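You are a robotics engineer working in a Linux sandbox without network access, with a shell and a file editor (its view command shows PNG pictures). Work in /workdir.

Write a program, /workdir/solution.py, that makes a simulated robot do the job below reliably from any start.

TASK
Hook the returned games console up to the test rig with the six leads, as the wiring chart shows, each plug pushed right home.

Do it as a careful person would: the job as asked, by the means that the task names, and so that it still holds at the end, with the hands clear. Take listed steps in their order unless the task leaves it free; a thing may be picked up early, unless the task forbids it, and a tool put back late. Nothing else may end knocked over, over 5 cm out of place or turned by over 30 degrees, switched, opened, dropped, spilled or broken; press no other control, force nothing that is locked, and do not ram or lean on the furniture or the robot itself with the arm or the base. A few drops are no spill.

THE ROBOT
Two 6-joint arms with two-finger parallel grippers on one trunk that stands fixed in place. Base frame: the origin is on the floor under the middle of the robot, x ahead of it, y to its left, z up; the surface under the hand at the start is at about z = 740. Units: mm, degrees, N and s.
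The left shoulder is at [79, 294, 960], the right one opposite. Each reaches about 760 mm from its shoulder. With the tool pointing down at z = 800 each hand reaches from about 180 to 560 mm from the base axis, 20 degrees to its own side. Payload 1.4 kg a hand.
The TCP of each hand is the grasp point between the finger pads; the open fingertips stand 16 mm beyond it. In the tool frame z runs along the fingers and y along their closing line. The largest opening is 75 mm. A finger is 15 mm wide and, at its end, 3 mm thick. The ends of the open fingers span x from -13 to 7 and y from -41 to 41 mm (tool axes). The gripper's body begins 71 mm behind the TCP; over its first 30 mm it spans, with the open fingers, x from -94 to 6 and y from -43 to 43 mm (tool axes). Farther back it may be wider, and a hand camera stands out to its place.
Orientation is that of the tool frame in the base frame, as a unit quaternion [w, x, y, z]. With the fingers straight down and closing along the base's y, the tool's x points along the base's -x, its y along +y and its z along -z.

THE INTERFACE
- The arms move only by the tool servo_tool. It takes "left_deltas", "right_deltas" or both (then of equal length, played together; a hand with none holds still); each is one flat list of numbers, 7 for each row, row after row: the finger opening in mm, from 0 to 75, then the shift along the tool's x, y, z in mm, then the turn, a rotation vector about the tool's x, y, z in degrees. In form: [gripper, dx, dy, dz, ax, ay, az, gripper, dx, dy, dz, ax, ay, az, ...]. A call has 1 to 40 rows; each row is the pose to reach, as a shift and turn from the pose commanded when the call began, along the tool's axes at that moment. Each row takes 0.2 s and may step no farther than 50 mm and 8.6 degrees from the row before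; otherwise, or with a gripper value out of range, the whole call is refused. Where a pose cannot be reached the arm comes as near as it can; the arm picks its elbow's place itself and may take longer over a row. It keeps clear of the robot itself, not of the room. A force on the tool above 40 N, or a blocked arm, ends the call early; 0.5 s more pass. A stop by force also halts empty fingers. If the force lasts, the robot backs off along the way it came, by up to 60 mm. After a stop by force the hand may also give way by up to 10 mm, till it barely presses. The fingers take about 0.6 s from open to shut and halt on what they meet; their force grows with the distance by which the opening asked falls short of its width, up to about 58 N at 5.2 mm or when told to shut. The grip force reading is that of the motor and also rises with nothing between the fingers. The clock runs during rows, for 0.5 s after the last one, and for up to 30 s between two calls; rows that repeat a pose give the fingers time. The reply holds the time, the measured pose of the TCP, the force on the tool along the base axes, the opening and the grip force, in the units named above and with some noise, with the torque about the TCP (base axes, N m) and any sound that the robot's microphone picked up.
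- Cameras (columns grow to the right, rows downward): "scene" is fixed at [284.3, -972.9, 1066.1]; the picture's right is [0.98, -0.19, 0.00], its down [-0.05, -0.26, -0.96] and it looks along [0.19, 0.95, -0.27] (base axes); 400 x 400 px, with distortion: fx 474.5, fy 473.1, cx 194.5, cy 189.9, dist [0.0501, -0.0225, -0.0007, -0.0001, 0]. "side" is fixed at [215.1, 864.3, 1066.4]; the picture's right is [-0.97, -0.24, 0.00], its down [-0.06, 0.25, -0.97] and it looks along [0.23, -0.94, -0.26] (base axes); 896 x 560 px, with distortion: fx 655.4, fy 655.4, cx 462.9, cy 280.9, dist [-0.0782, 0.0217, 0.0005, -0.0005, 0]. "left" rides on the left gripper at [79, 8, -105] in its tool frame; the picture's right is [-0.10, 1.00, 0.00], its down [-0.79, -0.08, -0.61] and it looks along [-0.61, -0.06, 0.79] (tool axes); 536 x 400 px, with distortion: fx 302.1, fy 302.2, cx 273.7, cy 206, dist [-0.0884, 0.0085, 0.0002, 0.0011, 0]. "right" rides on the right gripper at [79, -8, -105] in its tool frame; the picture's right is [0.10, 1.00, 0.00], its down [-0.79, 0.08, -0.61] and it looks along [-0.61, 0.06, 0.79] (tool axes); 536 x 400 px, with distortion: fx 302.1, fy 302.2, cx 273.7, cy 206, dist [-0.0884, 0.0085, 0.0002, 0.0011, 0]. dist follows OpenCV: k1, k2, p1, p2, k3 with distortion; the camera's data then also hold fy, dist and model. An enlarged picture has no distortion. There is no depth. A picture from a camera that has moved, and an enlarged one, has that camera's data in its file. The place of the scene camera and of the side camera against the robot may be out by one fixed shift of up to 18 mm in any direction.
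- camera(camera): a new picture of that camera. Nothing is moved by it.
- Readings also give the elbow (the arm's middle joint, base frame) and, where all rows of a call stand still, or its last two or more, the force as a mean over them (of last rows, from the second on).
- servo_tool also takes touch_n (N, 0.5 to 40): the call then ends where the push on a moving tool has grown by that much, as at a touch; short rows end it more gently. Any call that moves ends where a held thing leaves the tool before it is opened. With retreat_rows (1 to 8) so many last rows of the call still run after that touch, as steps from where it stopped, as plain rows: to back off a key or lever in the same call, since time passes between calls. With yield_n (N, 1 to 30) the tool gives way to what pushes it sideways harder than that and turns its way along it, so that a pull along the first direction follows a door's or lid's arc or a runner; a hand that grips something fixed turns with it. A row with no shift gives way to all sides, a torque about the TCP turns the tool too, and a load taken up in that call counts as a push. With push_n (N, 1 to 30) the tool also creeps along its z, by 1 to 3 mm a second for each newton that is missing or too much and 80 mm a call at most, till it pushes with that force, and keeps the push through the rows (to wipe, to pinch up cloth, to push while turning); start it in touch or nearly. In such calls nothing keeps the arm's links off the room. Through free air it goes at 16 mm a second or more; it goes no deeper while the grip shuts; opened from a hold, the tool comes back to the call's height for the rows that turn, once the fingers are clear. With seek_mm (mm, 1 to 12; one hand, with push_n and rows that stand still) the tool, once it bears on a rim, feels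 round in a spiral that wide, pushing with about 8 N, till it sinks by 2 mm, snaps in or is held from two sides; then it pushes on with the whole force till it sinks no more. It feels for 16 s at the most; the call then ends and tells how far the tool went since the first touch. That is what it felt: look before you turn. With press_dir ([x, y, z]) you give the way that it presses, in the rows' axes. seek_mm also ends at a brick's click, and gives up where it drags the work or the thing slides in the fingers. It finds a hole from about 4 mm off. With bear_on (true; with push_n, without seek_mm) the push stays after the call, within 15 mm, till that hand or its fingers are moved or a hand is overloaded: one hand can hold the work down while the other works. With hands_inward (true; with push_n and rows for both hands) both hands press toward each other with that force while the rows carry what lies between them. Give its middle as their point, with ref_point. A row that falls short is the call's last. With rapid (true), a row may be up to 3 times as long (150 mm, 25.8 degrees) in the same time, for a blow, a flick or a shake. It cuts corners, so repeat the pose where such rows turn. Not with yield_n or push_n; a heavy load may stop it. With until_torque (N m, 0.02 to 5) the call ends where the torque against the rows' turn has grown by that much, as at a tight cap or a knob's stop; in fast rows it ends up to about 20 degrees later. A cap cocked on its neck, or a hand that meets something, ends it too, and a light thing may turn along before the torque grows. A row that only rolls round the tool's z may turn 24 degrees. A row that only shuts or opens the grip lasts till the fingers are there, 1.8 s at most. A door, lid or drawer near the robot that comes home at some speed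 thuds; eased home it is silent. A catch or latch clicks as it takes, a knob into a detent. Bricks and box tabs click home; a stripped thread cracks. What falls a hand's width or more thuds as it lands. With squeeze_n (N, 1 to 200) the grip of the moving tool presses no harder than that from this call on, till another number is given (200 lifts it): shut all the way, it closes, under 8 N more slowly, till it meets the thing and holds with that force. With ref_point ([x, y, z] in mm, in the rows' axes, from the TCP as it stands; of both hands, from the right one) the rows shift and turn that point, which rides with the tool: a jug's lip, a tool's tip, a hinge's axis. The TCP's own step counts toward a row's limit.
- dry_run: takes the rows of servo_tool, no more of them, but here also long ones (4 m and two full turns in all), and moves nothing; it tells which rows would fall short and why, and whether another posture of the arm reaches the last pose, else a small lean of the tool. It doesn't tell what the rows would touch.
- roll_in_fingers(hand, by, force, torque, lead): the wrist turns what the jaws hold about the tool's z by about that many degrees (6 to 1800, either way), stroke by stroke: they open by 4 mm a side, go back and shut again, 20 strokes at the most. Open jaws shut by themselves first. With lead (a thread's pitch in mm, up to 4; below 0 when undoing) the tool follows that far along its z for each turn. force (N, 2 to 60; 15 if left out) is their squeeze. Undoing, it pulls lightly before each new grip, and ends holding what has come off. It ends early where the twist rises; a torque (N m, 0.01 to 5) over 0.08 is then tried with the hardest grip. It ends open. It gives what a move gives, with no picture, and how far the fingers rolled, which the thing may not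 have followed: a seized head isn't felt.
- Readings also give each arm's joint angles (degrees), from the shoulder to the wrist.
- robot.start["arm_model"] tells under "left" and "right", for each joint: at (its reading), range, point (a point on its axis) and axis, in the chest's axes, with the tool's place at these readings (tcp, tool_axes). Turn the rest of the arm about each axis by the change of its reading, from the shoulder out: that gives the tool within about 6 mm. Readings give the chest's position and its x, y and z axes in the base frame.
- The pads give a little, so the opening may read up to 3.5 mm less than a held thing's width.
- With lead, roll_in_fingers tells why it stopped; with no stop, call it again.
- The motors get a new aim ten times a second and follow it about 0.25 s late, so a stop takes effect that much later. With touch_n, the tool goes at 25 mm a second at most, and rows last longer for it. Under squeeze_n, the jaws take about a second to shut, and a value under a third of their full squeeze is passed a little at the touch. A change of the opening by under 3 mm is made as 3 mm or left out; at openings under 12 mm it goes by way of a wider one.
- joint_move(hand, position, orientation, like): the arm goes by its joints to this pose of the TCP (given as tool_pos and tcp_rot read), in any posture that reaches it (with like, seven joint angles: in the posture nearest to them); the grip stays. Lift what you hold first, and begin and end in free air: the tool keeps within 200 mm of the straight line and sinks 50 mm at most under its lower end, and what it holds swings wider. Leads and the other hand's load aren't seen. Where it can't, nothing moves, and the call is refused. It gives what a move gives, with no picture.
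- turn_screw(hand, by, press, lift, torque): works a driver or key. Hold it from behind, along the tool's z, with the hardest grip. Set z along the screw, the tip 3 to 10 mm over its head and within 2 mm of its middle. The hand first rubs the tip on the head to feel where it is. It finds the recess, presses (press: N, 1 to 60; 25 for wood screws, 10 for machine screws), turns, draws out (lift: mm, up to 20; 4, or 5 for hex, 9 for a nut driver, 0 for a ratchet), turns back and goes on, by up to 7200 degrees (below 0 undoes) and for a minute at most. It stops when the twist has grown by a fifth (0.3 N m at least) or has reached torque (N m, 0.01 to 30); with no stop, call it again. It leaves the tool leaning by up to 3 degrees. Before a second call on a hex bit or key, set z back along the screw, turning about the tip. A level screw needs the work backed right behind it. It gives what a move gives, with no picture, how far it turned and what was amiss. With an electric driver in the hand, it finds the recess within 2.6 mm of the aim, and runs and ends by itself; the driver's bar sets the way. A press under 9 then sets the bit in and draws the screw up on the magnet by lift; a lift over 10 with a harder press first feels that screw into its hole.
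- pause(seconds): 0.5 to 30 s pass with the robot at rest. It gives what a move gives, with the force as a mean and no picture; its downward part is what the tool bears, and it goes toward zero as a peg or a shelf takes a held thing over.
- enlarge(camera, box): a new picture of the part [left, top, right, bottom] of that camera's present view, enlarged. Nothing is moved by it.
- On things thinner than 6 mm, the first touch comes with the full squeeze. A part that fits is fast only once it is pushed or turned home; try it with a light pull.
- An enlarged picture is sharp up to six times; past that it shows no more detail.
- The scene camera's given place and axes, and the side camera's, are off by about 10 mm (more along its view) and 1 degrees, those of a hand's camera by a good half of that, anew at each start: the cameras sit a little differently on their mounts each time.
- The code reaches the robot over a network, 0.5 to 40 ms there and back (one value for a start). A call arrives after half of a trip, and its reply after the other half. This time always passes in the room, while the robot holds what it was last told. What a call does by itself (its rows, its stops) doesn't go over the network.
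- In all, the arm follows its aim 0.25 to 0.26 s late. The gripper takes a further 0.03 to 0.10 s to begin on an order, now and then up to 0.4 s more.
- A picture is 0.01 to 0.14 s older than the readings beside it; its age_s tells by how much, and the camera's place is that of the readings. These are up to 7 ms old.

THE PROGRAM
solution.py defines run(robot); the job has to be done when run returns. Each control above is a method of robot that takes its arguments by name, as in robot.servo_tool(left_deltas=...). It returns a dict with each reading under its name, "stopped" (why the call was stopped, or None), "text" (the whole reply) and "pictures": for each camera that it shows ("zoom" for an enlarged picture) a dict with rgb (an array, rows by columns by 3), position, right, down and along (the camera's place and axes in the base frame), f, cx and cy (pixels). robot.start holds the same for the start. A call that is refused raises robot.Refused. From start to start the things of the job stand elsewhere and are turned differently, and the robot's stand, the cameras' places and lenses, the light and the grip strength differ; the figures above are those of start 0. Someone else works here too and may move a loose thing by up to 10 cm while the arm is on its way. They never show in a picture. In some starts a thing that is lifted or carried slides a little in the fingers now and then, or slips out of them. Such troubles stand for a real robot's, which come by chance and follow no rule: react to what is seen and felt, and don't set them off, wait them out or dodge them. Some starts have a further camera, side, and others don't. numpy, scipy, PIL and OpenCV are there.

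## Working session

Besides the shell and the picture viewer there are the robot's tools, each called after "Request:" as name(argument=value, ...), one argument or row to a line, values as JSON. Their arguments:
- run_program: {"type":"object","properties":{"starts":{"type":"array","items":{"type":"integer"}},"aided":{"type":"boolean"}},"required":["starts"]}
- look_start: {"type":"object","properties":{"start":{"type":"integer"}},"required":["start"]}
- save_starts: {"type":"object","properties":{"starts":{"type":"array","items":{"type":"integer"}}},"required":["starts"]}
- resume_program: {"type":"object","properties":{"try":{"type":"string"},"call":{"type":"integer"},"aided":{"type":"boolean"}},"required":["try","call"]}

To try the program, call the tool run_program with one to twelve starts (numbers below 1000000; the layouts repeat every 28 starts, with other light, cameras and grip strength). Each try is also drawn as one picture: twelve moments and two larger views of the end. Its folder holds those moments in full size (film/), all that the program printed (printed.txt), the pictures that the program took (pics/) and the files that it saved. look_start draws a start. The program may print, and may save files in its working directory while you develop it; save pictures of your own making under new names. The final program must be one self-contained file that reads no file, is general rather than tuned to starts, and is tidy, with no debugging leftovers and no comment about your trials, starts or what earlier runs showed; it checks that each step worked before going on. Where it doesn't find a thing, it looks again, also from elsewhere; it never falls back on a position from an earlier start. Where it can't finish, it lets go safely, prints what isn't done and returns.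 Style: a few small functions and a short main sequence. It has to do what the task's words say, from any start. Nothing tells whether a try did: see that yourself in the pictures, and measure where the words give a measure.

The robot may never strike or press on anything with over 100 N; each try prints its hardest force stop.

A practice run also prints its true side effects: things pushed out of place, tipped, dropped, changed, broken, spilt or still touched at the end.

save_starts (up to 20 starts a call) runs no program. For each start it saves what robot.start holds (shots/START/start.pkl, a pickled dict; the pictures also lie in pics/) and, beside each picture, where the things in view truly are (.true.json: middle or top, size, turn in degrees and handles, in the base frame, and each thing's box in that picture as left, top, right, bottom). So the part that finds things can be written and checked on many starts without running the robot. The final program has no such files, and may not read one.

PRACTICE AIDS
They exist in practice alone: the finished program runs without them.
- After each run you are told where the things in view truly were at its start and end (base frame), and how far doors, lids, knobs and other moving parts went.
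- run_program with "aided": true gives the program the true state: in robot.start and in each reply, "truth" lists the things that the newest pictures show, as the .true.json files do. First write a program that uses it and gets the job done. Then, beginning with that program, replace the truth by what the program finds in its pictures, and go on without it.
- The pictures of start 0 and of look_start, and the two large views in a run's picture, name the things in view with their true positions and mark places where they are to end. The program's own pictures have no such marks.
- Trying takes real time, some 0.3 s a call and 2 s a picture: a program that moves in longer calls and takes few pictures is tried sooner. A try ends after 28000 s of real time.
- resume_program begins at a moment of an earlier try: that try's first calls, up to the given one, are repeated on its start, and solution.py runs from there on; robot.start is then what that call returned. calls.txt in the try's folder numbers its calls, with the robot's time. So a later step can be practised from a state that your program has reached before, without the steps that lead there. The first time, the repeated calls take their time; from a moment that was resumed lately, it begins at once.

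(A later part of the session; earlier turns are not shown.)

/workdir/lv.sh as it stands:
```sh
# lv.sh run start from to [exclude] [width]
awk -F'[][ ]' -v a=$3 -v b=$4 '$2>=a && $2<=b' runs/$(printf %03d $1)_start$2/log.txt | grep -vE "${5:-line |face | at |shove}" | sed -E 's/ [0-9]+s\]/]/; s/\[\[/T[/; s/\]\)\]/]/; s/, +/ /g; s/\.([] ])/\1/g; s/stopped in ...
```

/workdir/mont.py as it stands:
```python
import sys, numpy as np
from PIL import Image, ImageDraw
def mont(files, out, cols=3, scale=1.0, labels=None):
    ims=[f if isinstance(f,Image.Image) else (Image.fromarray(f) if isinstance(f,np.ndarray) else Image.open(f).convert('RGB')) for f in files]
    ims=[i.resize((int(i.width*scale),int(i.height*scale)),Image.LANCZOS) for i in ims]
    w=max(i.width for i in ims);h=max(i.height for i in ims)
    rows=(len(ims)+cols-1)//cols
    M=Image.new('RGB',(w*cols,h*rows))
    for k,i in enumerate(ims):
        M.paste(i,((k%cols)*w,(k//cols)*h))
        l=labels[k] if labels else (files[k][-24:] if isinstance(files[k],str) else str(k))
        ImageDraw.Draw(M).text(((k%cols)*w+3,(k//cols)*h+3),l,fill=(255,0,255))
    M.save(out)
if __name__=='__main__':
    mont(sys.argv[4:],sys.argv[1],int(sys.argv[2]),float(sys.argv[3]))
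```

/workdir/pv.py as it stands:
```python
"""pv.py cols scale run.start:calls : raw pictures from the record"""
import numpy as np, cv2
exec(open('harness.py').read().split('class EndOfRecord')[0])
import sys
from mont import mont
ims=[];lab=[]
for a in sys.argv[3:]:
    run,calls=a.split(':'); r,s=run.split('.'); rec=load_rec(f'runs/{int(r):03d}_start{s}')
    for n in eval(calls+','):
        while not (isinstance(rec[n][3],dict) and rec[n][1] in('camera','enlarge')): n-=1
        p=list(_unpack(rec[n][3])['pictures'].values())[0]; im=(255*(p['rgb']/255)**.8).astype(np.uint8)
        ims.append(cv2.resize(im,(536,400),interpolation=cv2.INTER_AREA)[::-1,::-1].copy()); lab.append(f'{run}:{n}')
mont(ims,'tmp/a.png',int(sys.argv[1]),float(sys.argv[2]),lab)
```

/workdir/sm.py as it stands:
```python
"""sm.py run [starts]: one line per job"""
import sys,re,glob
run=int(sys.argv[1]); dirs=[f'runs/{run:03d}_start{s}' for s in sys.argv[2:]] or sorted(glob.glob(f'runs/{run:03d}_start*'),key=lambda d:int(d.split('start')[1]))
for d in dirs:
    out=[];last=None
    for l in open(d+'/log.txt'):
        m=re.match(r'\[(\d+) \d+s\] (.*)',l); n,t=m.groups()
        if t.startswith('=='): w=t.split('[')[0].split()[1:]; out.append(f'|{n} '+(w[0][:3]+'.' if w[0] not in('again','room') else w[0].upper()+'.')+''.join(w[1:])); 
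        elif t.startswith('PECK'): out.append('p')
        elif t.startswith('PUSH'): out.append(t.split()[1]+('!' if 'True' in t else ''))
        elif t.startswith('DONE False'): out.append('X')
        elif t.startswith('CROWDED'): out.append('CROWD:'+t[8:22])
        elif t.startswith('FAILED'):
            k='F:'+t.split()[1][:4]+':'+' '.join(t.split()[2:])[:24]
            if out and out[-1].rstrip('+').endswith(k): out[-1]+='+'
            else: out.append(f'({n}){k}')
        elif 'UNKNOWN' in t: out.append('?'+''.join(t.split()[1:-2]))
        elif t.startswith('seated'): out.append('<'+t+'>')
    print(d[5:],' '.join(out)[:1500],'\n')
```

Request:
run_program(
  starts=[269,297,263,278,265,270,272,261,268,257,276,325],
)

```text
start 269: the program ran to its end; ended at 1601 s after 1216 calls; force stops 0; side effects: none; picture: runs/051_start269/film.png
truly, at the start (base frame, mm): black lead middle [380.0, 53.0, 742.0]; black plug middle [409.0, 259.0, 746.0], turned -8.0 degrees; black plug middle [349.0, -154.0, 746.0], turned 171.0 degrees; red lead middle [496.0, 138.0, 742.0]; red plug middle [489.0, 346.0, 746.0], turned 2.0 degrees; red plug middle [502.0, -69.0, 746.0], turned -178.0 degrees; green lead middle [367.0, 96.0, 743.0]; green plug middle [370.0, 264.0, 746.0], turned 0.0 degrees; green plug middle [360.0, -72.0, 749.0], turned 179.0 degrees; white lead middle [445.0, -369.0, 742.0]; white plug middle [446.0, -206.0, 745.0], turned -1.0 degrees; white plug middle [443.0, -533.0, 745.0], turned 179.0 degrees; blue lead middle [495.0, -382.0, 742.0]; blue plug middle [505.0, -174.0, 745.0], turned -3.0 degrees; blue plug middle [485.0, -590.0, 745.0], turned 177.0 degrees; yellow lead middle [420.0, -314.0, 742.0]
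truly, at the end (base frame, mm): black lead middle [436.0, 121.0, 759.0]; black plug middle [518.0, 266.0, 774.0], turned -87.0 degrees; black plug middle [520.0, -27.0, 774.0], turned -92.0 degrees; red lead middle [424.0, 45.0, 754.0]; red plug middle [517.0, 162.0, 774.0], turned -90.0 degrees; red plug middle [519.0, -74.0, 774.0], turned -89.0 degrees; green lead middle [446.0, -22.0, 763.0]; green plug middle [517.0, 86.0, 774.0], turned -88.0 degrees; green plug middle [524.0, -120.0, 774.0], turned -90.0 degrees; white lead middle [471.0, -266.0, 787.0]; white plug middle [519.0, -166.0, 774.0], turned -88.0 degrees; white plug middle [518.0, -355.0, 774.0], turned -91.0 degrees; blue lead middle [426.0, -334.0, 754.0]; blue plug middle [520.0, -212.0, 773.0], turned -90.0 degrees; blue plug middle [519.0, -455.0, 773.0], turned -90.0 degrees; yellow lead middle [441.0, -409.0, 761.0]
[1095 1433s] seated 12
[1137 1487s] seated 12
[1216 1602s] seated after sabotage AUDIO IN 12

start 297: the program ran to its end; ended at 3376 s after 2159 calls; force stops 5, the hardest at 42 N; side effects: none; picture: runs/051_start297/film.png
truly, at the start (base frame, mm): black lead middle [380.0, 53.0, 742.0]; black plug middle [409.0, 259.0, 746.0], turned -8.0 degrees; black plug middle [349.0, -154.0, 746.0], turned 171.0 degrees; red lead middle [496.0, 138.0, 742.0]; red plug middle [489.0, 346.0, 746.0], turned 2.0 degrees; red plug middle [502.0, -69.0, 746.0], turned -178.0 degrees; green lead middle [367.0, 96.0, 743.0]; green plug middle [370.0, 264.0, 746.0], turned 0.0 degrees; green plug middle [360.0, -72.0, 749.0], turned 179.0 degrees; white lead middle [445.0, -369.0, 742.0]; white plug middle [446.0, -206.0, 745.0], turned -1.0 degrees;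 white plug middle [443.0, -533.0, 745.0], turned 179.0 degrees; blue lead middle [495.0, -382.0, 742.0]; blue plug middle [505.0, -174.0, 745.0], turned -3.0 degrees; blue plug middle [485.0, -590.0, 745.0], turned 177.0 degrees; yellow lead middle [420.0, -314.0, 742.0]
truly, at the end (base frame, mm): black lead middle [435.0, 127.0, 759.0]; black plug middle [518.0, 267.0, 774.0], turned -89.0 degrees; black plug middle [520.0, -17.0, 774.0], turned -91.0 degrees; red lead middle [420.0, 49.0, 754.0]; red plug middle [517.0, 162.0, 773.0], turned -90.0 degrees; red plug middle [518.0, -62.0, 773.0], turned -93.0 degrees; green lead middle [447.0, -7.0, 766.0]; green plug middle [523.0, 87.0, 774.0], turned -90.0 degrees; green plug middle [524.0, -109.0, 774.0], turned -90.0 degrees; white lead middle [494.0, -236.0, 769.0]; white plug middle [520.0, -155.0, 774.0], turned 89.0 degrees; white plug middle [518.0, -353.0, 774.0], turned -94.0 degrees; blue lead middle [457.0, -338.0, 752.0]; blue plug middle [519.0, -200.0, 774.0], turned -94.0 degrees; blue plug middle [519.0, -455.0, 773.0], turned -90.0 degrees; yellow lead middle [450.0, -405.0, 762.0]
[1454 2073s] seated 12
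[1496 2123s] seated 12
[1956 3112s] seated after sabotage USB 1 11
[2159 3376s] seated after sabotage USB 1 12

start 263: the program ran to its end; ended at 1860 s after 1371 calls; force stops 1, the hardest at 40 N; side effects: none; picture: runs/051_start263/film.png
truly, at the start (base frame, mm): black lead middle [504.0, 122.0, 742.0]; black plug middle [509.0, 331.0, 746.0], turned -1.0 degrees; black plug middle [500.0, -87.0, 746.0], turned 179.0 degrees; red lead middle [486.0, 299.0, 742.0]; red plug middle [484.0, 507.0, 746.0], turned 1.0 degrees; red plug middle [488.0, 92.0, 746.0], turned -179.0 degrees; green lead middle [387.0, 219.0, 743.0]; green plug middle [381.0, 387.0, 746.0], turned 2.0 degrees; green plug middle [392.0, 51.0, 746.0], turned -178.0 degrees; white lead middle [335.0, -178.0, 742.0]; white plug middle [331.0, -15.0, 745.0], turned 1.0 degrees; white plug middle [338.0, -341.0, 745.0], turned -179.0 degrees; blue lead middle [397.0, -226.0, 742.0]; blue plug middle [456.0, -27.0, 745.0], turned -13.0 degrees; blue plug middle [341.0, -427.0, 745.0], turned 164.0 degrees; yellow lead middle [429.0, -271.0, 744.0]
truly, at the end (base frame, mm): black lead middle [440.0, 271.0, 758.0]; black plug middle [518.0, 417.0, 774.0], turned -89.0 degrees; black plug middle [520.0, 123.0, 774.0], turned -92.0 degrees; red lead middle [424.0, 192.0, 754.0]; red plug middle [517.0, 312.0, 774.0], turned -90.0 degrees; red plug middle [519.0, 76.0, 774.0], turned -89.0 degrees; green lead middle [448.0, 134.0, 764.0]; green plug middle [523.0, 237.0, 774.0], turned -90.0 degrees; green plug middle [524.0, 30.0, 774.0], turned -90.0 degrees; white lead middle [442.0, -112.0, 764.0]; white plug middle [520.0, -16.0, 774.0], turned -88.0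 degrees; white plug middle [518.0, -204.0, 774.0], turned -91.0 degrees; blue lead middle [426.0, -180.0, 756.0]; blue plug middle [520.0, -62.0, 773.0], turned -89.0 degrees; blue plug middle [518.0, -304.0, 774.0], turned -91.0 degrees; yellow lead middle [445.0, -258.0, 754.0]
[1104 1474s] seated 12
[1146 1528s] seated 12
[1329 1806s] seated after sabotage NET 12
[1371 1860s] seated after sabotage NET 12

start 278: the program ran to its end; ended at 1692 s after 1227 calls; force stops 1, the hardest at 40 N; side effects: none; picture: runs/051_start278/film.png
truly, at the start (base frame, mm): black lead middle [307.0, 84.0, 742.0]; black plug middle [327.0, 291.0, 746.0], turned -6.0 degrees; black plug middle [286.0, -124.0, 746.0], turned 174.0 degrees; red lead middle [480.0, 152.0, 742.0]; red plug middle [480.0, 359.0, 746.0], turned 0.0 degrees; red plug middle [480.0, -55.0, 746.0], turned 180.0 degrees; green lead middle [439.0, 172.0, 743.0]; green plug middle [445.0, 340.0, 746.0], turned -2.0 degrees; green plug middle [432.0, 5.0, 746.0], turned 178.0 degrees; white lead middle [388.0, -311.0, 742.0]; white plug middle [340.0, -155.0, 745.0], turned 13.0 degrees; white plug middle [434.0, -468.0, 745.0], turned -168.0 degrees; blue lead middle [472.0, -363.0, 742.0]; blue plug middle [474.0, -155.0, 745.0], turned 0.0 degrees; blue plug middle [471.0, -572.0, 745.0], turned 180.0 degrees; yellow lead middle [366.0, -346.0, 744.0]
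truly, at the end (base frame, mm): black lead middle [436.0, 175.0, 761.0]; black plug middle [519.0, 317.0, 774.0], turned -89.0 degrees; black plug middle [520.0, 29.0, 774.0], turned -92.0 degrees; red lead middle [422.0, 95.0, 755.0]; red plug middle [517.0, 212.0, 774.0], turned -90.0 degrees; red plug middle [518.0, -18.0, 773.0], turned -91.0 degrees; green lead middle [448.0, 28.0, 759.0]; green plug middle [516.0, 136.0, 774.0], turned -88.0 degrees; green plug middle [524.0, -64.0, 774.0], turned -90.0 degrees; white lead middle [457.0, -215.0, 762.0]; white plug middle [520.0, -110.0, 774.0], turned -90.0 degrees; white plug middle [518.0, -305.0, 773.0], turned -89.0 degrees; blue lead middle [428.0, -282.0, 753.0]; blue plug middle [520.0, -156.0, 773.0], turned -90.0 degrees; blue plug middle [518.0, -405.0, 773.0], turned -90.0 degrees; yellow lead middle [447.0, -350.0, 762.0]
[1108 1524s] seated 12
[1150 1578s] seated 12
[1227 1692s] seated after sabotage AUDIO IN 12

start 265: the program ran to its end; ended at 2129 s after 1087 calls; force stops 0; side effects: none; picture: runs/051_start265/film.png
truly, at the start (base frame, mm): black lead middle [341.0, 207.0, 742.0]; black plug middle [399.0, 407.0, 746.0], turned -16.0 degrees; black plug middle [281.0, 7.0, 746.0], turned 162.0 degrees; red lead middle [480.0, 252.0, 742.0]; red plug middle [480.0, 460.0, 746.0], turned 0.0 degrees; red plug middle [480.0, 45.0, 746.0], turned -180.0 degrees; green lead middle [445.0, 252.0, 743.0]; green plug middle [445.0, 420.0, 746.0], turned 0.0 degrees; green plug middle [445.0, 84.0, 746.0], turned -180.0 degrees; white lead middle [323.0, -162.0, 744.0]; white plug middle [312.0, 1.0, 746.0], turned 5.0 degrees; white plug middle [321.0, -326.0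, 745.0], turned 177.0 degrees; blue lead middle [466.0, -239.0, 742.0]; blue plug middle [444.0, -32.0, 745.0], turned 6.0 degrees; blue plug middle [487.0, -447.0, 745.0], turned -174.0 degrees; yellow lead middle [292.0, -128.0, 742.0]
truly, at the end (base frame, mm): black lead middle [408.0, 280.0, 760.0]; black plug middle [518.0, 417.0, 774.0], turned -89.0 degrees; black plug middle [448.0, 120.0, 774.0], turned -100.0 degrees; red lead middle [387.0, 209.0, 754.0]; red plug middle [517.0, 312.0, 774.0], turned -89.0 degrees; red plug middle [440.0, 75.0, 773.0], turned -98.0 degrees; green lead middle [412.0, 144.0, 766.0]; green plug middle [523.0, 237.0, 774.0], turned -90.0 degrees; green plug middle [439.0, 28.0, 774.0], turned -99.0 degrees; white lead middle [405.0, -115.0, 769.0]; white plug middle [427.0, -17.0, 774.0], turned -96.0 degrees; white plug middle [518.0, -205.0, 774.0], turned -91.0 degrees; blue lead middle [383.0, -194.0, 755.0]; blue plug middle [419.0, -64.0, 775.0], turned -93.0 degrees; blue plug middle [519.0, -305.0, 774.0], turned -90.0 degrees; yellow lead middle [403.0, -261.0, 761.0]
[888 1109s] seated 12
[930 1162s] seated 12
[1087 2128s] seated after sabotage USB 2 12

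start 270: the program ran to its end; ended at 1939 s after 1088 calls; force stops 0; side effects: none; picture: runs/051_start270/film.png
truly, at the start (base frame, mm): black lead middle [345.0, 314.0, 743.0]; black plug middle [339.0, 522.0, 746.0], turned 1.0 degrees; black plug middle [381.0, 109.0, 747.0], turned -160.0 degrees; red lead middle [373.0, 237.0, 742.0]; red plug middle [376.0, 444.0, 746.0], turned -1.0 degrees; red plug middle [369.0, 30.0, 746.0], turned -179.0 degrees; green lead middle [453.0, 348.0, 743.0]; green plug middle [460.0, 516.0, 746.0], turned -2.0 degrees; green plug middle [446.0, 180.0, 746.0], turned 178.0 degrees; white lead middle [325.0, -76.0, 742.0]; white plug middle [317.0, 87.0, 745.0], turned 3.0 degrees; white plug middle [334.0, -239.0, 745.0], turned -177.0 degrees; blue lead middle [477.0, -182.0, 742.0]; blue plug middle [470.0, 27.0, 745.0], turned 2.0 degrees; blue plug middle [483.0, -390.0, 745.0], turned -178.0 degrees; yellow lead middle [430.0, -160.0, 742.0]
truly, at the end (base frame, mm): black lead middle [404.0, 322.0, 757.0]; black plug middle [519.0, 467.0, 774.0], turned -89.0 degrees; black plug middle [423.0, 172.0, 774.0], turned -97.0 degrees; red lead middle [383.0, 257.0, 754.0]; red plug middle [517.0, 362.0, 774.0], turned -90.0 degrees; red plug middle [417.0, 125.0, 774.0], turned -96.0 degrees; green lead middle [406.0, 194.0, 763.0]; green plug middle [523.0, 287.0, 774.0], turned -90.0 degrees; green plug middle [418.0, 79.0, 774.0], turned -96.0 degrees; white lead middle [401.0, -67.0, 775.0]; white plug middle [408.0, 34.0, 774.0], turned -95.0 degrees; white plug middle [518.0, -155.0, 774.0], turned -90.0 degrees; blue lead middle [376.0, -146.0, 756.0]; blue plug middle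 [401.0, -14.0, 775.0], turned -90.0 degrees; blue plug middle [518.0, -255.0, 774.0], turned -90.0 degrees; yellow lead middle [398.0, -211.0, 761.0]
[891 1126s] seated 12
[933 1178s] seated 12
[1088 1939s] seated after sabotage USB 2 12

start 272: the program ran to its end; ended at 1755 s after 1283 calls; force stops 1, the hardest at 40 N; side effects: none; picture: runs/051_start272/film.png
truly, at the start (base frame, mm): black lead middle [378.0, 137.0, 742.0]; black plug middle [376.0, 346.0, 746.0], turned 0.0 degrees; black plug middle [379.0, -72.0, 746.0], turned -180.0 degrees; red lead middle [500.0, 99.0, 742.0]; red plug middle [500.0, 307.0, 746.0], turned 0.0 degrees; red plug middle [499.0, -108.0, 746.0], turned 180.0 degrees; green lead middle [445.0, 74.0, 743.0]; green plug middle [460.0, 241.0, 746.0], turned -5.0 degrees; green plug middle [431.0, -94.0, 746.0], turned 175.0 degrees; white lead middle [316.0, -313.0, 742.0]; white plug middle [354.0, -154.0, 745.0], turned -14.0 degrees; white plug middle [278.0, -472.0, 745.0], turned 166.0 degrees; blue lead middle [458.0, -391.0, 742.0]; blue plug middle [448.0, -183.0, 745.0], turned 3.0 degrees; blue plug middle [469.0, -600.0, 745.0], turned -177.0 degrees; yellow lead middle [412.0, -385.0, 742.0]
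truly, at the end (base frame, mm): black lead middle [440.0, 122.0, 760.0]; black plug middle [519.0, 267.0, 774.0], turned -90.0 degrees; black plug middle [519.0, -26.0, 774.0], turned -91.0 degrees; red lead middle [423.0, 44.0, 754.0]; red plug middle [517.0, 162.0, 773.0], turned -90.0 degrees; red plug middle [518.0, -73.0, 773.0], turned -90.0 degrees; green lead middle [450.0, -17.0, 759.0]; green plug middle [523.0, 87.0, 774.0], turned -90.0 degrees; green plug middle [524.0, -119.0, 774.0], turned -90.0 degrees; white lead middle [443.0, -254.0, 765.0]; white plug middle [519.0, -165.0, 774.0], turned -89.0 degrees; white plug middle [518.0, -355.0, 774.0], turned -90.0 degrees; blue lead middle [425.0, -333.0, 755.0]; blue plug middle [519.0, -212.0, 774.0], turned -88.0 degrees; blue plug middle [518.0, -455.0, 774.0], turned -90.0 degrees; yellow lead middle [440.0, -406.0, 761.0]
[1061 1462s] seated 12
[1103 1515s] seated 12
[1241 1701s] seated after sabotage DRIVE 12
[1283 1755s] seated after sabotage DRIVE 12

start 261: the program ran to its end; ended at 1512 s after 1221 calls; force stops 6, the hardest at 45 N; side effects: none; picture: runs/051_start261/film.png
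truly, at the start (base frame, mm): black lead middle [349.0, 215.0, 742.0]; black plug middle [400.0, 417.0, 746.0], turned -16.0 degrees; black plug middle [305.0, 11.0, 746.0], turned 167.0 degrees; red lead middle [507.0, 195.0, 742.0]; red plug middle [506.0, 403.0, 746.0], turned 0.0 degrees; red plug middle [507.0, -12.0, 746.0], turned -180.0 degrees; green lead middle [366.0, 176.0, 744.0]; green plug middle [335.0, 341.0, 747.0], turned 18.0 degrees; green plug middle [373.0, 9.0, 746.0], turned -178.0 degrees; white lead middle [351.0, -226.0, 742.0]; white plug middle [354.0, -63.0, 745.0], turned -1.0 degrees; white plug middle [348.0, -390.0, 745.0], turned 179.0 degrees; blue lead middle [403.0, -286.0, 744.0]; blue plug middle [453.0, -86.0, 745.0], turned -20.0 degrees; blue plug middle [357.0, -488.0, 745.0], turned 165.0 degrees; yellow lead middle [404.0, -283.0, 743.0]
truly, at the end (base frame, mm): black lead middle [439.0, 221.0, 762.0]; black plug middle [519.0, 367.0, 774.0], turned -90.0 degrees; black plug middle [520.0, 74.0, 774.0], turned -91.0 degrees; red lead middle [423.0, 142.0, 754.0]; red plug middle [517.0, 262.0, 774.0], turned -90.0 degrees; red plug middle [519.0, 28.0, 773.0], turned -90.0 degrees; green lead middle [449.0, 86.0, 763.0]; green plug middle [523.0, 187.0, 774.0], turned -89.0 degrees; green plug middle [524.0, -18.0, 774.0], turned -90.0 degrees; white lead middle [443.0, -159.0, 760.0]; white plug middle [520.0, -65.0, 774.0], turned -90.0 degrees; white plug middle [515.0, -255.0, 772.0], turned -89.0 degrees; blue lead middle [426.0, -231.0, 755.0]; blue plug middle [520.0, -111.0, 773.0], turned -89.0 degrees; blue plug middle [518.0, -355.0, 774.0], turned -91.0 degrees; yellow lead middle [441.0, -305.0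, 757.0]
[1036 1272s] seated 12
[1078 1324s] seated 12
[1179 1460s] seated after sabotage DRIVE 12
[1221 1512s] seated after sabotage DRIVE 12

start 268: the program ran to its end; ended at 1503 s after 1175 calls; force stops 0; side effects: none; picture: runs/051_start268/film.png
truly, at the start (base frame, mm): black lead middle [283.0, 74.0, 742.0]; black plug middle [269.0, 283.0, 746.0], turned 4.0 degrees; black plug middle [291.0, -134.0, 746.0], turned 180.0 degrees; red lead middle [485.0, 202.0, 742.0]; red plug middle [482.0, 409.0, 746.0], turned 1.0 degrees; red plug middle [489.0, -6.0, 746.0], turned -179.0 degrees; green lead middle [438.0, 191.0, 743.0]; green plug middle [447.0, 358.0, 746.0], turned -3.0 degrees; green plug middle [430.0, 23.0, 746.0], turned 177.0 degrees; white lead middle [366.0, -179.0, 742.0]; white plug middle [365.0, -16.0, 745.0], turned 0.0 degrees; white plug middle [367.0, -343.0, 745.0], turned -180.0 degrees; blue lead middle [482.0, -318.0, 742.0]; blue plug middle [490.0, -110.0, 745.0], turned -2.0 degrees; blue plug middle [474.0, -526.0, 745.0], turned 178.0 degrees; yellow lead middle [333.0, -272.0, 742.0]
truly, at the end (base frame, mm): black lead middle [439.0, 222.0, 763.0]; black plug middle [519.0, 367.0, 774.0], turned -89.0 degrees; black plug middle [520.0, 75.0, 774.0], turned -91.0 degrees; red lead middle [423.0, 146.0, 754.0]; red plug middle [517.0, 262.0, 774.0], turned -90.0 degrees; red plug middle [519.0, 29.0, 773.0], turned -90.0 degrees; green lead middle [448.0, 87.0, 762.0]; green plug middle [523.0, 187.0, 774.0], turned -90.0 degrees; green plug middle [524.0, -17.0, 774.0], turned -90.0 degrees; white lead middle [444.0, -160.0, 762.0]; white plug middle [520.0, -64.0, 774.0],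 turned -89.0 degrees; white plug middle [518.0, -255.0, 774.0], turned -89.0 degrees; blue lead middle [426.0, -232.0, 754.0]; blue plug middle [520.0, -109.0, 774.0], turned -90.0 degrees; blue plug middle [519.0, -355.0, 774.0], turned -90.0 degrees; yellow lead middle [440.0, -305.0, 762.0]
[994 1276s] seated 12
[1036 1327s] seated 12
[1133 1451s] seated after sabotage DRIVE 12
[1175 1504s] seated after sabotage DRIVE 12

start 257: the program ran to its end; ended at 2031 s after 1446 calls; force stops 0; side effects: none; picture: runs/051_start257/film.png
truly, at the start (base frame, mm): black lead middle [384.0, 27.0, 742.0]; black plug middle [409.0, 234.0, 746.0], turned -7.0 degrees; black plug middle [356.0, -180.0, 746.0], turned 170.0 degrees; red lead middle [484.0, 124.0, 742.0]; red plug middle [490.0, 331.0, 746.0], turned -2.0 degrees; red plug middle [478.0, -84.0, 746.0], turned 178.0 degrees; green lead middle [445.0, 102.0, 743.0]; green plug middle [445.0, 270.0, 746.0], turned 0.0 degrees; green plug middle [445.0, -66.0, 746.0], turned -180.0 degrees; white lead middle [314.0, -279.0, 742.0]; white plug middle [276.0, -120.0, 745.0], turned 14.0 degrees; white plug middle [353.0, -438.0, 745.0], turned -166.0 degrees; blue lead middle [406.0, -293.0, 745.0]; blue plug middle [350.0, -93.0, 746.0], turned 14.0 degrees; blue plug middle [471.0, -490.0, 745.0], turned -163.0 degrees; yellow lead middle [405.0, -388.0, 742.0]
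truly, at the end (base frame, mm): black lead middle [442.0, 117.0, 755.0]; black plug middle [518.0, 266.0, 773.0], turned -88.0 degrees; black plug middle [520.0, -33.0, 774.0], turned -86.0 degrees; red lead middle [434.0, 51.0, 756.0]; red plug middle [517.0, 162.0, 774.0], turned -90.0 degrees; red plug middle [519.0, -80.0, 774.0], turned -89.0 degrees; green lead middle [451.0, -19.0, 761.0]; green plug middle [523.0, 87.0, 774.0], turned -89.0 degrees; green plug middle [524.0, -126.0, 774.0], turned -91.0 degrees; white lead middle [442.0, -266.0, 765.0]; white plug middle [520.0, -173.0, 774.0], turned -88.0 degrees; white plug middle [518.0, -355.0, 774.0], turned -90.0 degrees; blue lead middle [424.0, -331.0, 755.0]; blue plug middle [520.0, -218.0, 773.0], turned -89.0 degrees; blue plug middle [518.0, -455.0, 773.0], turned -91.0 degrees; yellow lead middle [439.0, -412.0, 760.0]
[1177 1666s] seated 12
[1222 1722s] seated 12
[1404 1979s] seated after sabotage VIDEO IN 12
[1446 2031s] seated after sabotage VIDEO IN 12

start 276: the program ran to its end; ended at 1427 s after 1143 calls; force stops 0; side effects: none; picture: runs/051_start276/film.png
truly, at the start (base frame, mm): black lead middle [363.0, 206.0, 742.0]; black plug middle [334.0, 412.0, 746.0], turned 8.0 degrees; black plug middle [392.0, -1.0, 746.0], turned -172.0 degrees; red lead middle [494.0, 201.0, 742.0]; red plug middle [507.0, 408.0, 746.0], turned -4.0 degrees; red plug middle [480.0, -6.0, 746.0], turned 176.0 degrees; green lead middle [441.0, 250.0, 743.0]; green plug middle [433.0, 418.0, 746.0], turned 3.0 degrees; green plug middle [449.0, 82.0, 746.0], turned -177.0 degrees; white lead middle [445.0, -288.0, 742.0]; white plug middle [445.0, -125.0, 745.0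], turned 0.0 degrees; white plug middle [445.0, -451.0, 745.0], turned 180.0 degrees; blue lead middle [480.0, -288.0, 742.0]; blue plug middle [480.0, -80.0, 745.0], turned 0.0 degrees; blue plug middle [480.0, -496.0, 745.0], turned -180.0 degrees; yellow lead middle [323.0, -212.0, 742.0]
truly, at the end (base frame, mm): black lead middle [442.0, 218.0, 763.0]; black plug middle [519.0, 367.0, 774.0], turned -90.0 degrees; black plug middle [520.0, 68.0, 774.0], turned -91.0 degrees; red lead middle [424.0, 142.0, 754.0]; red plug middle [517.0, 262.0, 774.0], turned -90.0 degrees; red plug middle [519.0, 21.0, 773.0], turned -90.0 degrees; green lead middle [450.0, 82.0, 763.0]; green plug middle [523.0, 187.0, 774.0], turned -90.0 degrees; green plug middle [524.0, -24.0, 774.0], turned -90.0 degrees; white lead middle [442.0, -164.0, 760.0]; white plug middle [520.0, -71.0, 774.0], turned -89.0 degrees; white plug middle [517.0, -255.0, 773.0], turned -89.0 degrees; blue lead middle [425.0, -236.0, 754.0]; blue plug middle [520.0, -117.0, 774.0], turned -90.0 degrees; blue plug middle [518.0, -355.0, 774.0], turned -90.0 degrees; yellow lead middle [440.0, -312.0, 762.0]
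[955 1182s] seated 12
[997 1235s] seated 12
[1101 1375s] seated after sabotage DRIVE 12
[1143 1427s] seated after sabotage DRIVE 12

start 325: the program ran to its end; ended at 2279 s after 1277 calls; force stops 0; side effects: none; picture: runs/051_start325/film.png
truly, at the start (base frame, mm): black lead middle [380.0, 53.0, 742.0]; black plug middle [409.0, 259.0, 746.0], turned -8.0 degrees; black plug middle [349.0, -154.0, 746.0], turned 171.0 degrees; red lead middle [496.0, 138.0, 742.0]; red plug middle [489.0, 346.0, 746.0], turned 2.0 degrees; red plug middle [502.0, -69.0, 746.0], turned -178.0 degrees; green lead middle [367.0, 96.0, 743.0]; green plug middle [370.0, 264.0, 746.0], turned 0.0 degrees; green plug middle [360.0, -72.0, 749.0], turned 179.0 degrees; white lead middle [445.0, -369.0, 742.0]; white plug middle [446.0, -206.0, 745.0], turned -1.0 degrees; white plug middle [443.0, -533.0, 745.0], turned 179.0 degrees; blue lead middle [495.0, -382.0, 742.0]; blue plug middle [505.0, -174.0, 745.0], turned -3.0 degrees; blue plug middle [485.0, -590.0, 745.0], turned 177.0 degrees; yellow lead middle [420.0, -314.0, 742.0]
truly, at the end (base frame, mm): black lead middle [403.0, 136.0, 757.0]; black plug middle [518.0, 267.0, 774.0], turned -89.0 degrees; black plug middle [443.0, -23.0, 774.0], turned -103.0 degrees; red lead middle [382.0, 63.0, 754.0]; red plug middle [517.0, 162.0, 773.0], turned -90.0 degrees; red plug middle [432.0, -68.0, 773.0], turned -102.0 degrees; green lead middle [405.0, 3.0, 770.0]; green plug middle [523.0, 87.0, 774.0], turned -90.0 degrees; green plug middle [428.0, -114.0, 774.0], turned -103.0 degrees; white lead middle [406.0, -261.0, 766.0]; white plug middle [414.0, -159.0, 774.0], turned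 -101.0 degrees; white plug middle [518.0, -354.0, 774.0], turned -91.0 degrees; blue lead middle [380.0, -337.0, 758.0]; blue plug middle [402.0, -205.0, 776.0], turned -97.0 degrees; blue plug middle [518.0, -455.0, 774.0], turned -91.0 degrees; yellow lead middle [406.0, -402.0, 765.0]
[1080 1360s] seated 12
[1122 1414s] seated 12
[1277 2279s] seated after sabotage USB 2 12
```

```bash
cd /workdir; for s in 269 297 263 265 272 261 268 257 276; do echo "--- $s"; n=$(grep SABOT runs/051_start$s/log.txt | sed 's/^\[\([0-9]*\).*/\1/'); l=$(grep SABOT runs/051_start$s/log.txt | sed 's/.*SABOTAGE //'); awk -F'[][ ]' -v a=$n '$2>=a' runs/051_start$s/log.txt | grep -E "INSPECT $l [0-9]|==|DONE|FAILED|pull|HEARD|STOP|CROWDED|sab " | sed -E 's/ [0-9]+s\]/]/; s/\[\]//; s/stopped in //; s/; the commanded.*//' | cut -c1-75 | head -$([ $s = 297 ] && echo 48 || echo 16); done
```

```text
--- 269
[1137] == SABOTAGE AUDIO IN
[1140] INSPECT AUDIO IN 3 [-2.7 0.1 0.1 1.8 0.2 -0.4] 0.8 hole None
[1148] sab pull 6 [14.7 -0.6 -0.2]
[1149] STOP row 7 (left hand): the arm was blocked
[1150] sab pull 12 [14.3 -0.6 0. ]
[1151] STOP row 15 (left hand): the arm was blocked
[1152] sab pull 18 [11.7 -0.4 -0.4]
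[1153] HEARD servo_tool pop
[1154] sab pull 24 [-116.2 9.9 -33.1]
[1170] sab left at [4.3 4.4 -0.9]
[1215] INSPECT AUDIO IN 3 [-6.9 -0.2 0.9 7.2 0.3 2.3] 0.88 hole None
--- 297
[1496] == SABOTAGE USB 1
[1499] INSPECT USB 1 3 [-6. -0.7 2.2 0.8 -0.2 4.4] 1.0 hole None
[1506] sab pull 6 [9.9 0. 0.7]
[1508] sab pull 12 [9.7 -0.1 0.9]
[1509] STOP row 7 (right hand): the arm was blocked
[1510] sab pull 18 [9.6 0.7 0.4]
[1511] STOP row 19 (right hand): the arm was blocked
[1512] sab pull 24 [-31.6 2. -0.1]
[1513] HEARD servo_tool pop
[1514] sab pull 30 [-230.4 -44. -40.6]
[1521] FAILED run the hand is held back
[1578] INSPECT USB 1 3 empty 0.96
[1604] == white USB 1 [455.7 -184.1] 10.64
[1695] DONE False 0 [-9.9 -6.6 3.1]
[1715] INSPECT USB 1 0 empty 0.97
[1742] FAILED find_plug it's unclear which way the plug points
[1745] FAILED find_plug what lies there isn't the plug
[1748] FAILED find_plug what lies there isn't the plug
[1751] FAILED find_plug what lies there isn't the plug
[1751] FAILED connect no loose plug is within reach
[1754] INSPECT USB 1 0 empty 0.98
[1781] FAILED find_plug it's unclear which way the plug points
[1781] FAILED find_plug the plug is out of reach
[1784] FAILED find_plug no plug is seen there
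[1787] FAILED find_plug what lies there isn't the plug
[1787] == DRAW white [421.5 -172.8]
[1793] STOP row 3 (right hand): the force on the tool passed its limit at 4
[1793] FAILED connect the arm was stopped
[1799] INSPECT USB 1 0 empty 0.97
[1826] FAILED find_plug it's unclear which way the plug points
[1829] FAILED find_plug no plug is seen there
[1829] FAILED find_plug the plug is out of reach
[1832] FAILED find_plug what lies there isn't the plug
[1832] == DRAW white [424.5 -164.5]
[1840] FAILED connect no loose plug is within reach
[1845] INSPECT USB 1 0 empty 0.97
[1871] == white USB 1 [337.5 -340.4] -83.96
[1874] CROWDED something is in the fingers' way
[1891] INSPECT USB 1 0 empty 0.97
[1918] FAILED find_plug it's unclear which way the plug points
[1921] FAILED find_plug what lies there isn't the plug
[1924] FAILED find_plug no plug is seen there
[1927] FAILED find_plug no plug is seen there
[1927] == DRAW white [375. -323.3]
[1929] FAILED connect no free stretch of the cable is to be seen
[1973] INSPECT USB 1 0 empty 0.97
[2000] FAILED find_plug it's unclear which way the plug points
[2003] FAILED find_plug what lies there isn't the plug
--- 263
[1146] == SABOTAGE NET
[1149] INSPECT NET 3 [-1. -0.4 0.6 -2.4 0.1 0.9] 0.97 hole None
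[1162] sab pull 6 [14.1 0.5 -0.8]
[1164] sab pull 12 [13.2 0.6 -0.6]
[1165] HEARD servo_tool pop
[1166] sab pull 18 [-88.8 -6.8 -34.8]
[1191] sab left at [6.4 3.4 -6. ]
[1218] INSPECT NET 3 empty 0.96
[1244] == yellow NET [521.7 -112.8] 20.55
[1303] HEARD servo_tool snap
[1306] DONE True 3 [11. 3.8 -0.5]
[1311] INSPECT NET 3 [-0.9 0.1 0.5 -1.6 0.1 -0.3] 1.0 hole None
[1353] INSPECT NET 3 [-1.5 -0. 0.8 -1.9 -0.1 -0.4] 1.0 hole None
--- 265
[930] == SABOTAGE USB 2
[933] INSPECT USB 2 3 [-2.2 -0.4 1.2 -1. -0.4 0.5] 0.98 hole None
[940] sab pull 6 [8.7 0.1 -0.1]
[942] sab pull 12 [9. 0.6 -0. ]
[943] STOP row 7 (right hand): the arm was blocked
[944] sab pull 18 [7.6 0.5 -0.2]
[945] STOP row 17 (right hand): the arm was blocked
[946] sab pull 24 [-41.8 1. -3.7]
[947] STOP row 17 (right hand): the arm was blocked
[948] sab pull 30 [-76.7 -2.9 -8.2]
[1039] INSPECT USB 2 3 UNKNOWN
--- 272
[1103] == SABOTAGE DRIVE
[1106] INSPECT DRIVE 3 [-6.2 -0.9 0.7 -1.1 0.3 -0.1] 0.8 hole None
[1119] sab pull 6 [9.8 -0. -0.7]
[1120] STOP row 7 (right hand): the arm was blocked
[1121] sab pull 12 [9.6 0.1 -0.2]
[1122] STOP row 15 (right hand): the arm was blocked
[1123] sab pull 18 [7. 0.2 -0.9]
[1124] HEARD servo_tool pop
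[1125] sab pull 24 [-191.3 20.1 -41.9]
[1126] STOP row 8 (right hand): the force on the tool passed its limit at 4
[1126] FAILED run the arm was stopped
[1171] INSPECT DRIVE 3 empty 0.98
[1194] == white DRIVE [380.8 -344.5] -17.98
[1229] HEARD servo_tool snap
[1232] DONE True 3 [8.4 -0. -1.2]
[1240] INSPECT DRIVE 3 [-4.5 0.2 1.1 0.2 0.3 -0.4] 0.88 hole None
--- 261
[1078] == SABOTAGE DRIVE
[1081] INSPECT DRIVE 3 [-4.6 0. 0.7 0. 0.7 -0.3] 0.82 hole None
[1088] sab pull 6 [8.1 -0.4 0.2]
[1089] STOP row 7 (right hand): the arm was blocked
[1090] sab pull 12 [8. -0.2 0.4]
[1091] HEARD servo_tool pop
[1092] sab pull 18 [-103.6 -3.8 -29.9]
[1109] sab left at [0.5 1.2 -0.1]
[1147] INSPECT DRIVE 3 [-5.3 -2.3 0.9 0.9 -0.6 0.4] 0.35 hole None
[1150] INSPECT DRIVE 3 [-4.1 -2.8 -0.5 -1.5 -0.2 1.9] 0.33 hole None
[1153] INSPECT DRIVE 3 [-5.2 -2.5 0.4 -0.8 -0.4 -0.3] 0.41 hole None
[1153] INSPECT DRIVE 2 UNKNOWN
[1153] == again PULL DRIVE 9
[1159] before pull [8.5 0.1 -0.1] -0.8 
[1161] after pull [8.5 -0.3 0.1] -0.8 
[1163] DONE True 3 [11.2 1.5 1.1]
--- 268
[1036] == SABOTAGE DRIVE
[1039] INSPECT DRIVE 3 [-3.1 0.1 0. 0.4 1.6 -0.2] 0.81 hole None
[1046] sab pull 6 [6.3 -0.8 0.6]
[1047] STOP row 7 (right hand): the arm was blocked
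[1048] sab pull 12 [4.9 -0.4 0.3]
[1049] HEARD servo_tool pop
[1050] sab pull 18 [-101.2 -1.7 -26.1]
[1064] sab left at [2.4 3. -0.8]
[1074] INSPECT DRIVE 3 [-2.6 -2. -0.3 0. 0.2 -0.1] 0.4 hole None
[1077] INSPECT DRIVE 3 [-2.1 -2.3 -0.7 -2.1 0.2 3.1] 0.4 hole None
[1080] INSPECT DRIVE 3 [-2.9 -2. -0.1 0.4 0.3 1.8] 0.44 hole None
[1080] INSPECT DRIVE 2 UNKNOWN
[1080] == again PULL DRIVE 9
[1085] before pull [9.3 -0.4 0.2] -0.8 
[1087] after pull [9.7 -0.5 -0.1] -0.8 
[1088] HEARD servo_tool snap
--- 257
[1222] == SABOTAGE VIDEO IN
[1225] INSPECT VIDEO IN 3 [-1.5 0.3 -0.8 1.8 1.9 0.5] 0.79 hole None
[1232] sab pull 6 [10.4 -0.1 -0.1]
[1234] sab pull 12 [10.6 -0. 0. ]
[1235] HEARD servo_tool pop
[1236] sab pull 18 [-95.7 13.2 -33.5]
[1262] sab left at [-0.5 0.1 -0.1]
[1278] INSPECT VIDEO IN 3 [-4.8 -3.1 0.2 -1.5 -0.1 -1.8] 0.38 hole None
[1281] INSPECT VIDEO IN 3 [-4.2 -3. -0.4 -0.9 -0.3 -1.5] 0.38 hole None
[1284] INSPECT VIDEO IN 3 [-5. -3.3 0.2 -2.4 0.1 -1.2] 0.47 hole None
[1284] INSPECT VIDEO IN 2 UNKNOWN
[1284] == again PULL VIDEO IN 9
[1289] before pull [8. -0.3 -1.2] -0.9 
[1291] after pull [-4.6 3.1 -6.6] -0.9 
[1292] DONE False 0 [-5.8 3.8 -7.3]
[1301] INSPECT VIDEO IN 0 empty 0.97
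--- 276
[997] == SABOTAGE DRIVE
[1000] INSPECT DRIVE 3 [-2.6 0.5 -0.7 0.2 0.7 0.6] 0.64 hole None
[1010] sab pull 6 [9.8 0.2 -0.9]
[1011] HEARD servo_tool pop
[1011] STOP row 7 (right hand): the arm was blocked
[1012] sab pull 12 [-21.3 -0.7 -15.5]
[1027] sab left at [1.2 0.6 -2.4]
[1058] INSPECT DRIVE 3 [-3.9 -2.5 0.3 1.2 -0.5 -1.8] 0.37 hole None
[1061] INSPECT DRIVE 3 [-2. -2.4 -0.8 0.3 0.2 -2.1] 0.41 hole None
[1064] INSPECT DRIVE 3 [-4.3 -2.4 0.3 -0.7 -0.5 -0.4] 0.42 hole None
[1064] INSPECT DRIVE 2 UNKNOWN
[1064] == again PULL DRIVE 9
[1074] before pull [8.7 0.1 -1.1] -0.8 
[1076] after pull [8.4 -0.2 -0.9] -0.8 
[1078] DONE True 3 [12.6 0.8 -1.6]
[1086] INSPECT DRIVE 3 [-4.4 -0.3 1.2 -0.9 -0.6 0.2] 0.98 hole None
```

```bash
cd /workdir; for f in runs/03[789]_*/log.txt runs/04[1-5]_*/log.txt runs/051_*/log.txt; do sed '/SABOTAGE/,$d' $f | grep -A40 "== again" | grep -E "== again|DONE|snap" | sed -E 's/ [0-9]+s\]/]/' | cut -c1-60 | sed "s#^#${f:5:12} #"; done | head -60; python3 sm.py 51 | cut -c1-220 | head -40
```

```text
037_start32/ [1153] == again DC IN 5.09
037_start32/ [1165] HEARD servo_tool snap
037_start32/ [1167] DONE True [4.9 -1.6 1.2]
041_start121 [488] == again DC IN 8.62
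041_start121 [498] HEARD servo_tool snap
041_start121 [500] DONE True [9.5 -1. 0.9]
044_start151 [183] == again AUDIO 2 12.76
044_start151 [192] DONE True 3 [17.5 3.4 0.2]
044_start151 [343] == again NET 2 11.96
044_start151 [353] DONE True 3 [19.2 -2.4 0.7]
044_start151 [368] == again STICK 2 7.74
044_start151 [379] DONE True 3 [9.7 -0.4 -1. ]
044_start151 [391] == again USB 1 2 4.47
044_start151 [401] DONE True 3 [11. -2.8 -0.3]
045_start207 [462] == again AUDIO 1 9.45
045_start207 [476] HEARD servo_tool snap
045_start207 [479] DONE True 3 [12. -1.5 -0.8]
051_start261 [487] == again DC IN 8.54
051_start261 [496] HEARD servo_tool snap
051_start261 [499] DONE True 3 [10.2 -2.9 -0.4]
051_start257 |91 gre.AUDIO p 15! |164 gre.AUDIOIN p 15 21! |243 red.VIDEO p 15! |317 red.VIDEOIN p 15 21! |400 blu.USB2 p 15 21 p p p (568)F:serv:the hand is held back X |601 blu.STICK p 15 21! |672 blu.USB2 p 15 21 27! 

051_start261 |91 red.VIDEO CROWD:there is no ro |134 red.VIDEO p 15! |198 red.VIDEOIN p 15 21! |276 gre.AUDIOIN p 15 21! |347 gre.AUDIO p 15! |418 bla.DCIN p 15 21 27 33 39 X |487 AGAIN.DCIN8.54 15! |530 bla.DCOUT p 15 2

051_start263 |62 ROOM.red |105 bla.DCOUT CROWD:there is no ro (117)F:conn:the arm was stopped (147)F:find:that plug isn't a loose  |152 bla.DCIN p 15! (218)F:find:no plug is seen there |223 bla.DCOUT p 15! |299 gre.AUDIO

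051_start265 |62 ROOM.red |105 gre.AUDIO p 15! |173 gre.AUDIOIN p 15! |241 red.VIDEO p 15! |304 red.VIDEOIN p 15 21! |380 bla.DCOUT p 15! |442 bla.DCIN p 15! |509 blu.USB2 p 15 21! |576 blu.STICK p 15! |648 whi.USB1 p 15

051_start268 |91 whi.USB1 p 15 21! |172 whi.DRIVE (181)F:serv:the arm was stopped X |214 whi.DRIVE p 15! |285 gre.AUDIO p 15! |351 gre.AUDIOIN p 15 21! |427 red.VIDEO p 15 21! |501 red.VIDEOIN p 15 21! |579 bla.DCOUT p 1

051_start269 |62 ROOM.blue |106 red.VIDEO p 15 21! |187 red.VIDEOIN p 15! |260 whi.USB1 p 15 21! |330 whi.DRIVE p 15! |400 bla.DCOUT p 15! |464 bla.DCIN CROWD:something is i (482)F:conn:the cable isn't between  |513 bla.

051_start270 |91 blu.USB2 p 15 21! |162 blu.STICK p 15! |235 gre.AUDIO p 15 21! |300 gre.AUDIOIN p 15 21! |374 red.VIDEO p 15 21! |440 red.VIDEOIN p 15 21! |514 bla.DCIN p 15! |573 bla.DCOUT p 15 21! |651 yel.NETIN p 15!

051_start272 |93 red.VIDEO (110)F:serv:the arm would be overstr X |143 red.VIDEO p 15 21! |214 red.VIDEOIN p 15! |288 gre.AUDIO p 15 21! |362 gre.AUDIOIN CROWD:covered |405 gre.AUDIOIN p 15 21! |482 bla.DCIN p 15 21! |56

051_start276 |62 ROOM.blue |105 gre.AUDIO p 15! |166 gre.AUDIOIN p 15 21! |244 red.VIDEO p 15! |306 red.VIDEOIN (313)F:serv:the arm was stopped X |346 red.VIDEOIN p 15 21! |418 bla.DCIN p 15! |481 bla.DCOUT p 15! |555 wh

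051_start278 |62 ROOM.red |78 ROOM.yellow |121 gre.AUDIO p 15! |196 gre.AUDIOIN p 15! |280 red.VIDEO CROWD:something is i |329 red.VIDEO p 15 21! |398 red.VIDEOIN p 15! |467 bla.DCOUT p 15 21! |533 bla.DCIN p 15! |608 wh

051_start297 |62 ROOM.blue |107 red.VIDEO p 15! |172 red.VIDEOIN p 15 21! |248 bla.DCOUT p 15! |314 bla.DCIN CROWD:something is i |363 bla.DCIN p 15! |433 whi.USB1 p p p p p p X |581 whi.DRIVE p 15! |649 whi.USB1 p 15 21

051_start325 |62 ROOM.blue |105 red.VIDEO p 15! |171 red.VIDEOIN p 15! |240 bla.DCOUT p 15! |303 bla.DCIN CROWD:something is i (315)F:conn:no plug is seen there |345 bla.DCIN CROWD:something is i (353)F:conn:no plug is s
```

```bash
cd /workdir; sh lv.sh 51 272 91 116 'xxx' 110 | tail -22; echo; sh lv.sh 51 272 143 156 'xxx' 110 | head -20; grep -c overstretched runs/051_*/log.txt | tr '\n' ' '; python3 pv.py 4 0.6 51.272:95,102,106,108
```

```text
[93] plan VIDEO 30 0
[93] hold -4 (12 0 30) 4.99
[94] line [-0.6 0.6 -0.6] [-0 -0.1 -0.1 -0.2 -0.1 0 ]
[95] plug [499.3 -129 749.2] -90.71 0 [0.7 1.2 -0.2 0.7 -2 -0.1] 0.86
[96] down -7 3.25 1.91
[97] down 5 3.82 2.81
[98] width -0.1
[99] flat 0 1.0 12.08
[101] line [-0.2 -1.7 -0.1] [-0.1 -0.3 0.4 -0.3 -0 0.1]
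[102] held [-3.6 -0.1 -1.1 -7.5 1.2 0 ] 0.91 w -0.1
[103] face [0.7 1.9 0.3 0 0.2 0.2] 26
[104] line [1 -0.9 0.7] [-0.1 -1.2 2.3 -1.3 -0.1 0 ]
[105] face [0.2 -0.5 -0.9 -0 -0.2 0.1] 29
[106] line [-0.7 -0.5 -1.2] [-0.1 -1.1 1.6 -0.9 -0.1 -0.3]
[107] line [-0.4 0.2 1.3] [-0.2 -0 -0.2 0.2 -0.2 -0.2]
[108] line [-0.8 0.5 -1.1] [-0.2 0.5 -1.6 1 -0.2 -0.1]
[109] line [1.5 -0.7 0.2] [-0.1 0.1 -0.8 0.9 -0.2 -0.1]
[110] face [0 -0 -0.3 0 -0.1 -0.1] 25
[110] at [-8.5 -0.6 8.6] []
[110] FAILED serve the arm would be overstretched
[111] DONE False 0 [-7.1 -1.6 15 ]
[116] face [0.1 0.8 1 -0.1 0.5 0.3] 31

[143] plug [456.2 -131 747.9] -81.77 0 [-2.2 3.6 -1.5 -0.2 -0.3 0.2] 0.97
[143] == red VIDEO [456.2 -131 ] -81.77
[143] plan VIDEO 30 0
[143] hold -4 (0 0 30) 43.8
[144] line [1.3 -0.4 0.9] [-0 0.1 -0.4 0 -0.3 0.3]
[145] plug [456.4 -129.6 749.2] -81.88 0 [-1.4 0.3 1.3 -0.1 -0.4 -0.1] 0.94
[146] down -7 -1.09 0.25
[147] down 5 0.31 0.15
[148] width -1.0
[149] flat 0 1.0 0.85
[151] line [0.7 -1 -1.5] [0 0 -0.5 0.5 0.2 0.2]
[152] held [0.1 0 -0.2 -0.1 0.1 -0 ] 1.0 w -0.9
[153] face [-0.7 -0.6 -0.3 0 0.2 -0.2] 30
[154] line [-1.1 1.2 -0.1] [-0 0 -0.5 0.1 -0.2 -0 ]
[155] face [0.1 -0.5 -0.4 -0 -0.2 0 ] 25
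[156] line [-0.3 -0.7 0.3] [-0 0.1 -0.6 0.2 -0.1 0.1]
runs/051_start257/log.txt:0 runs/051_start261/log.txt:0 runs/051_start263/log.txt:0 runs/051_start265/log.txt:0 runs/051_start268/log.txt:0 runs/051_start269/log.txt:0 runs/051_start270/log.txt:0 runs/051_start272/log.txt:1 runs/051_start276/log.txt:0 runs/051_start278/log.txt:0 runs/051_start297/log.txt:0 runs/051_start325/log.txt:0 
```

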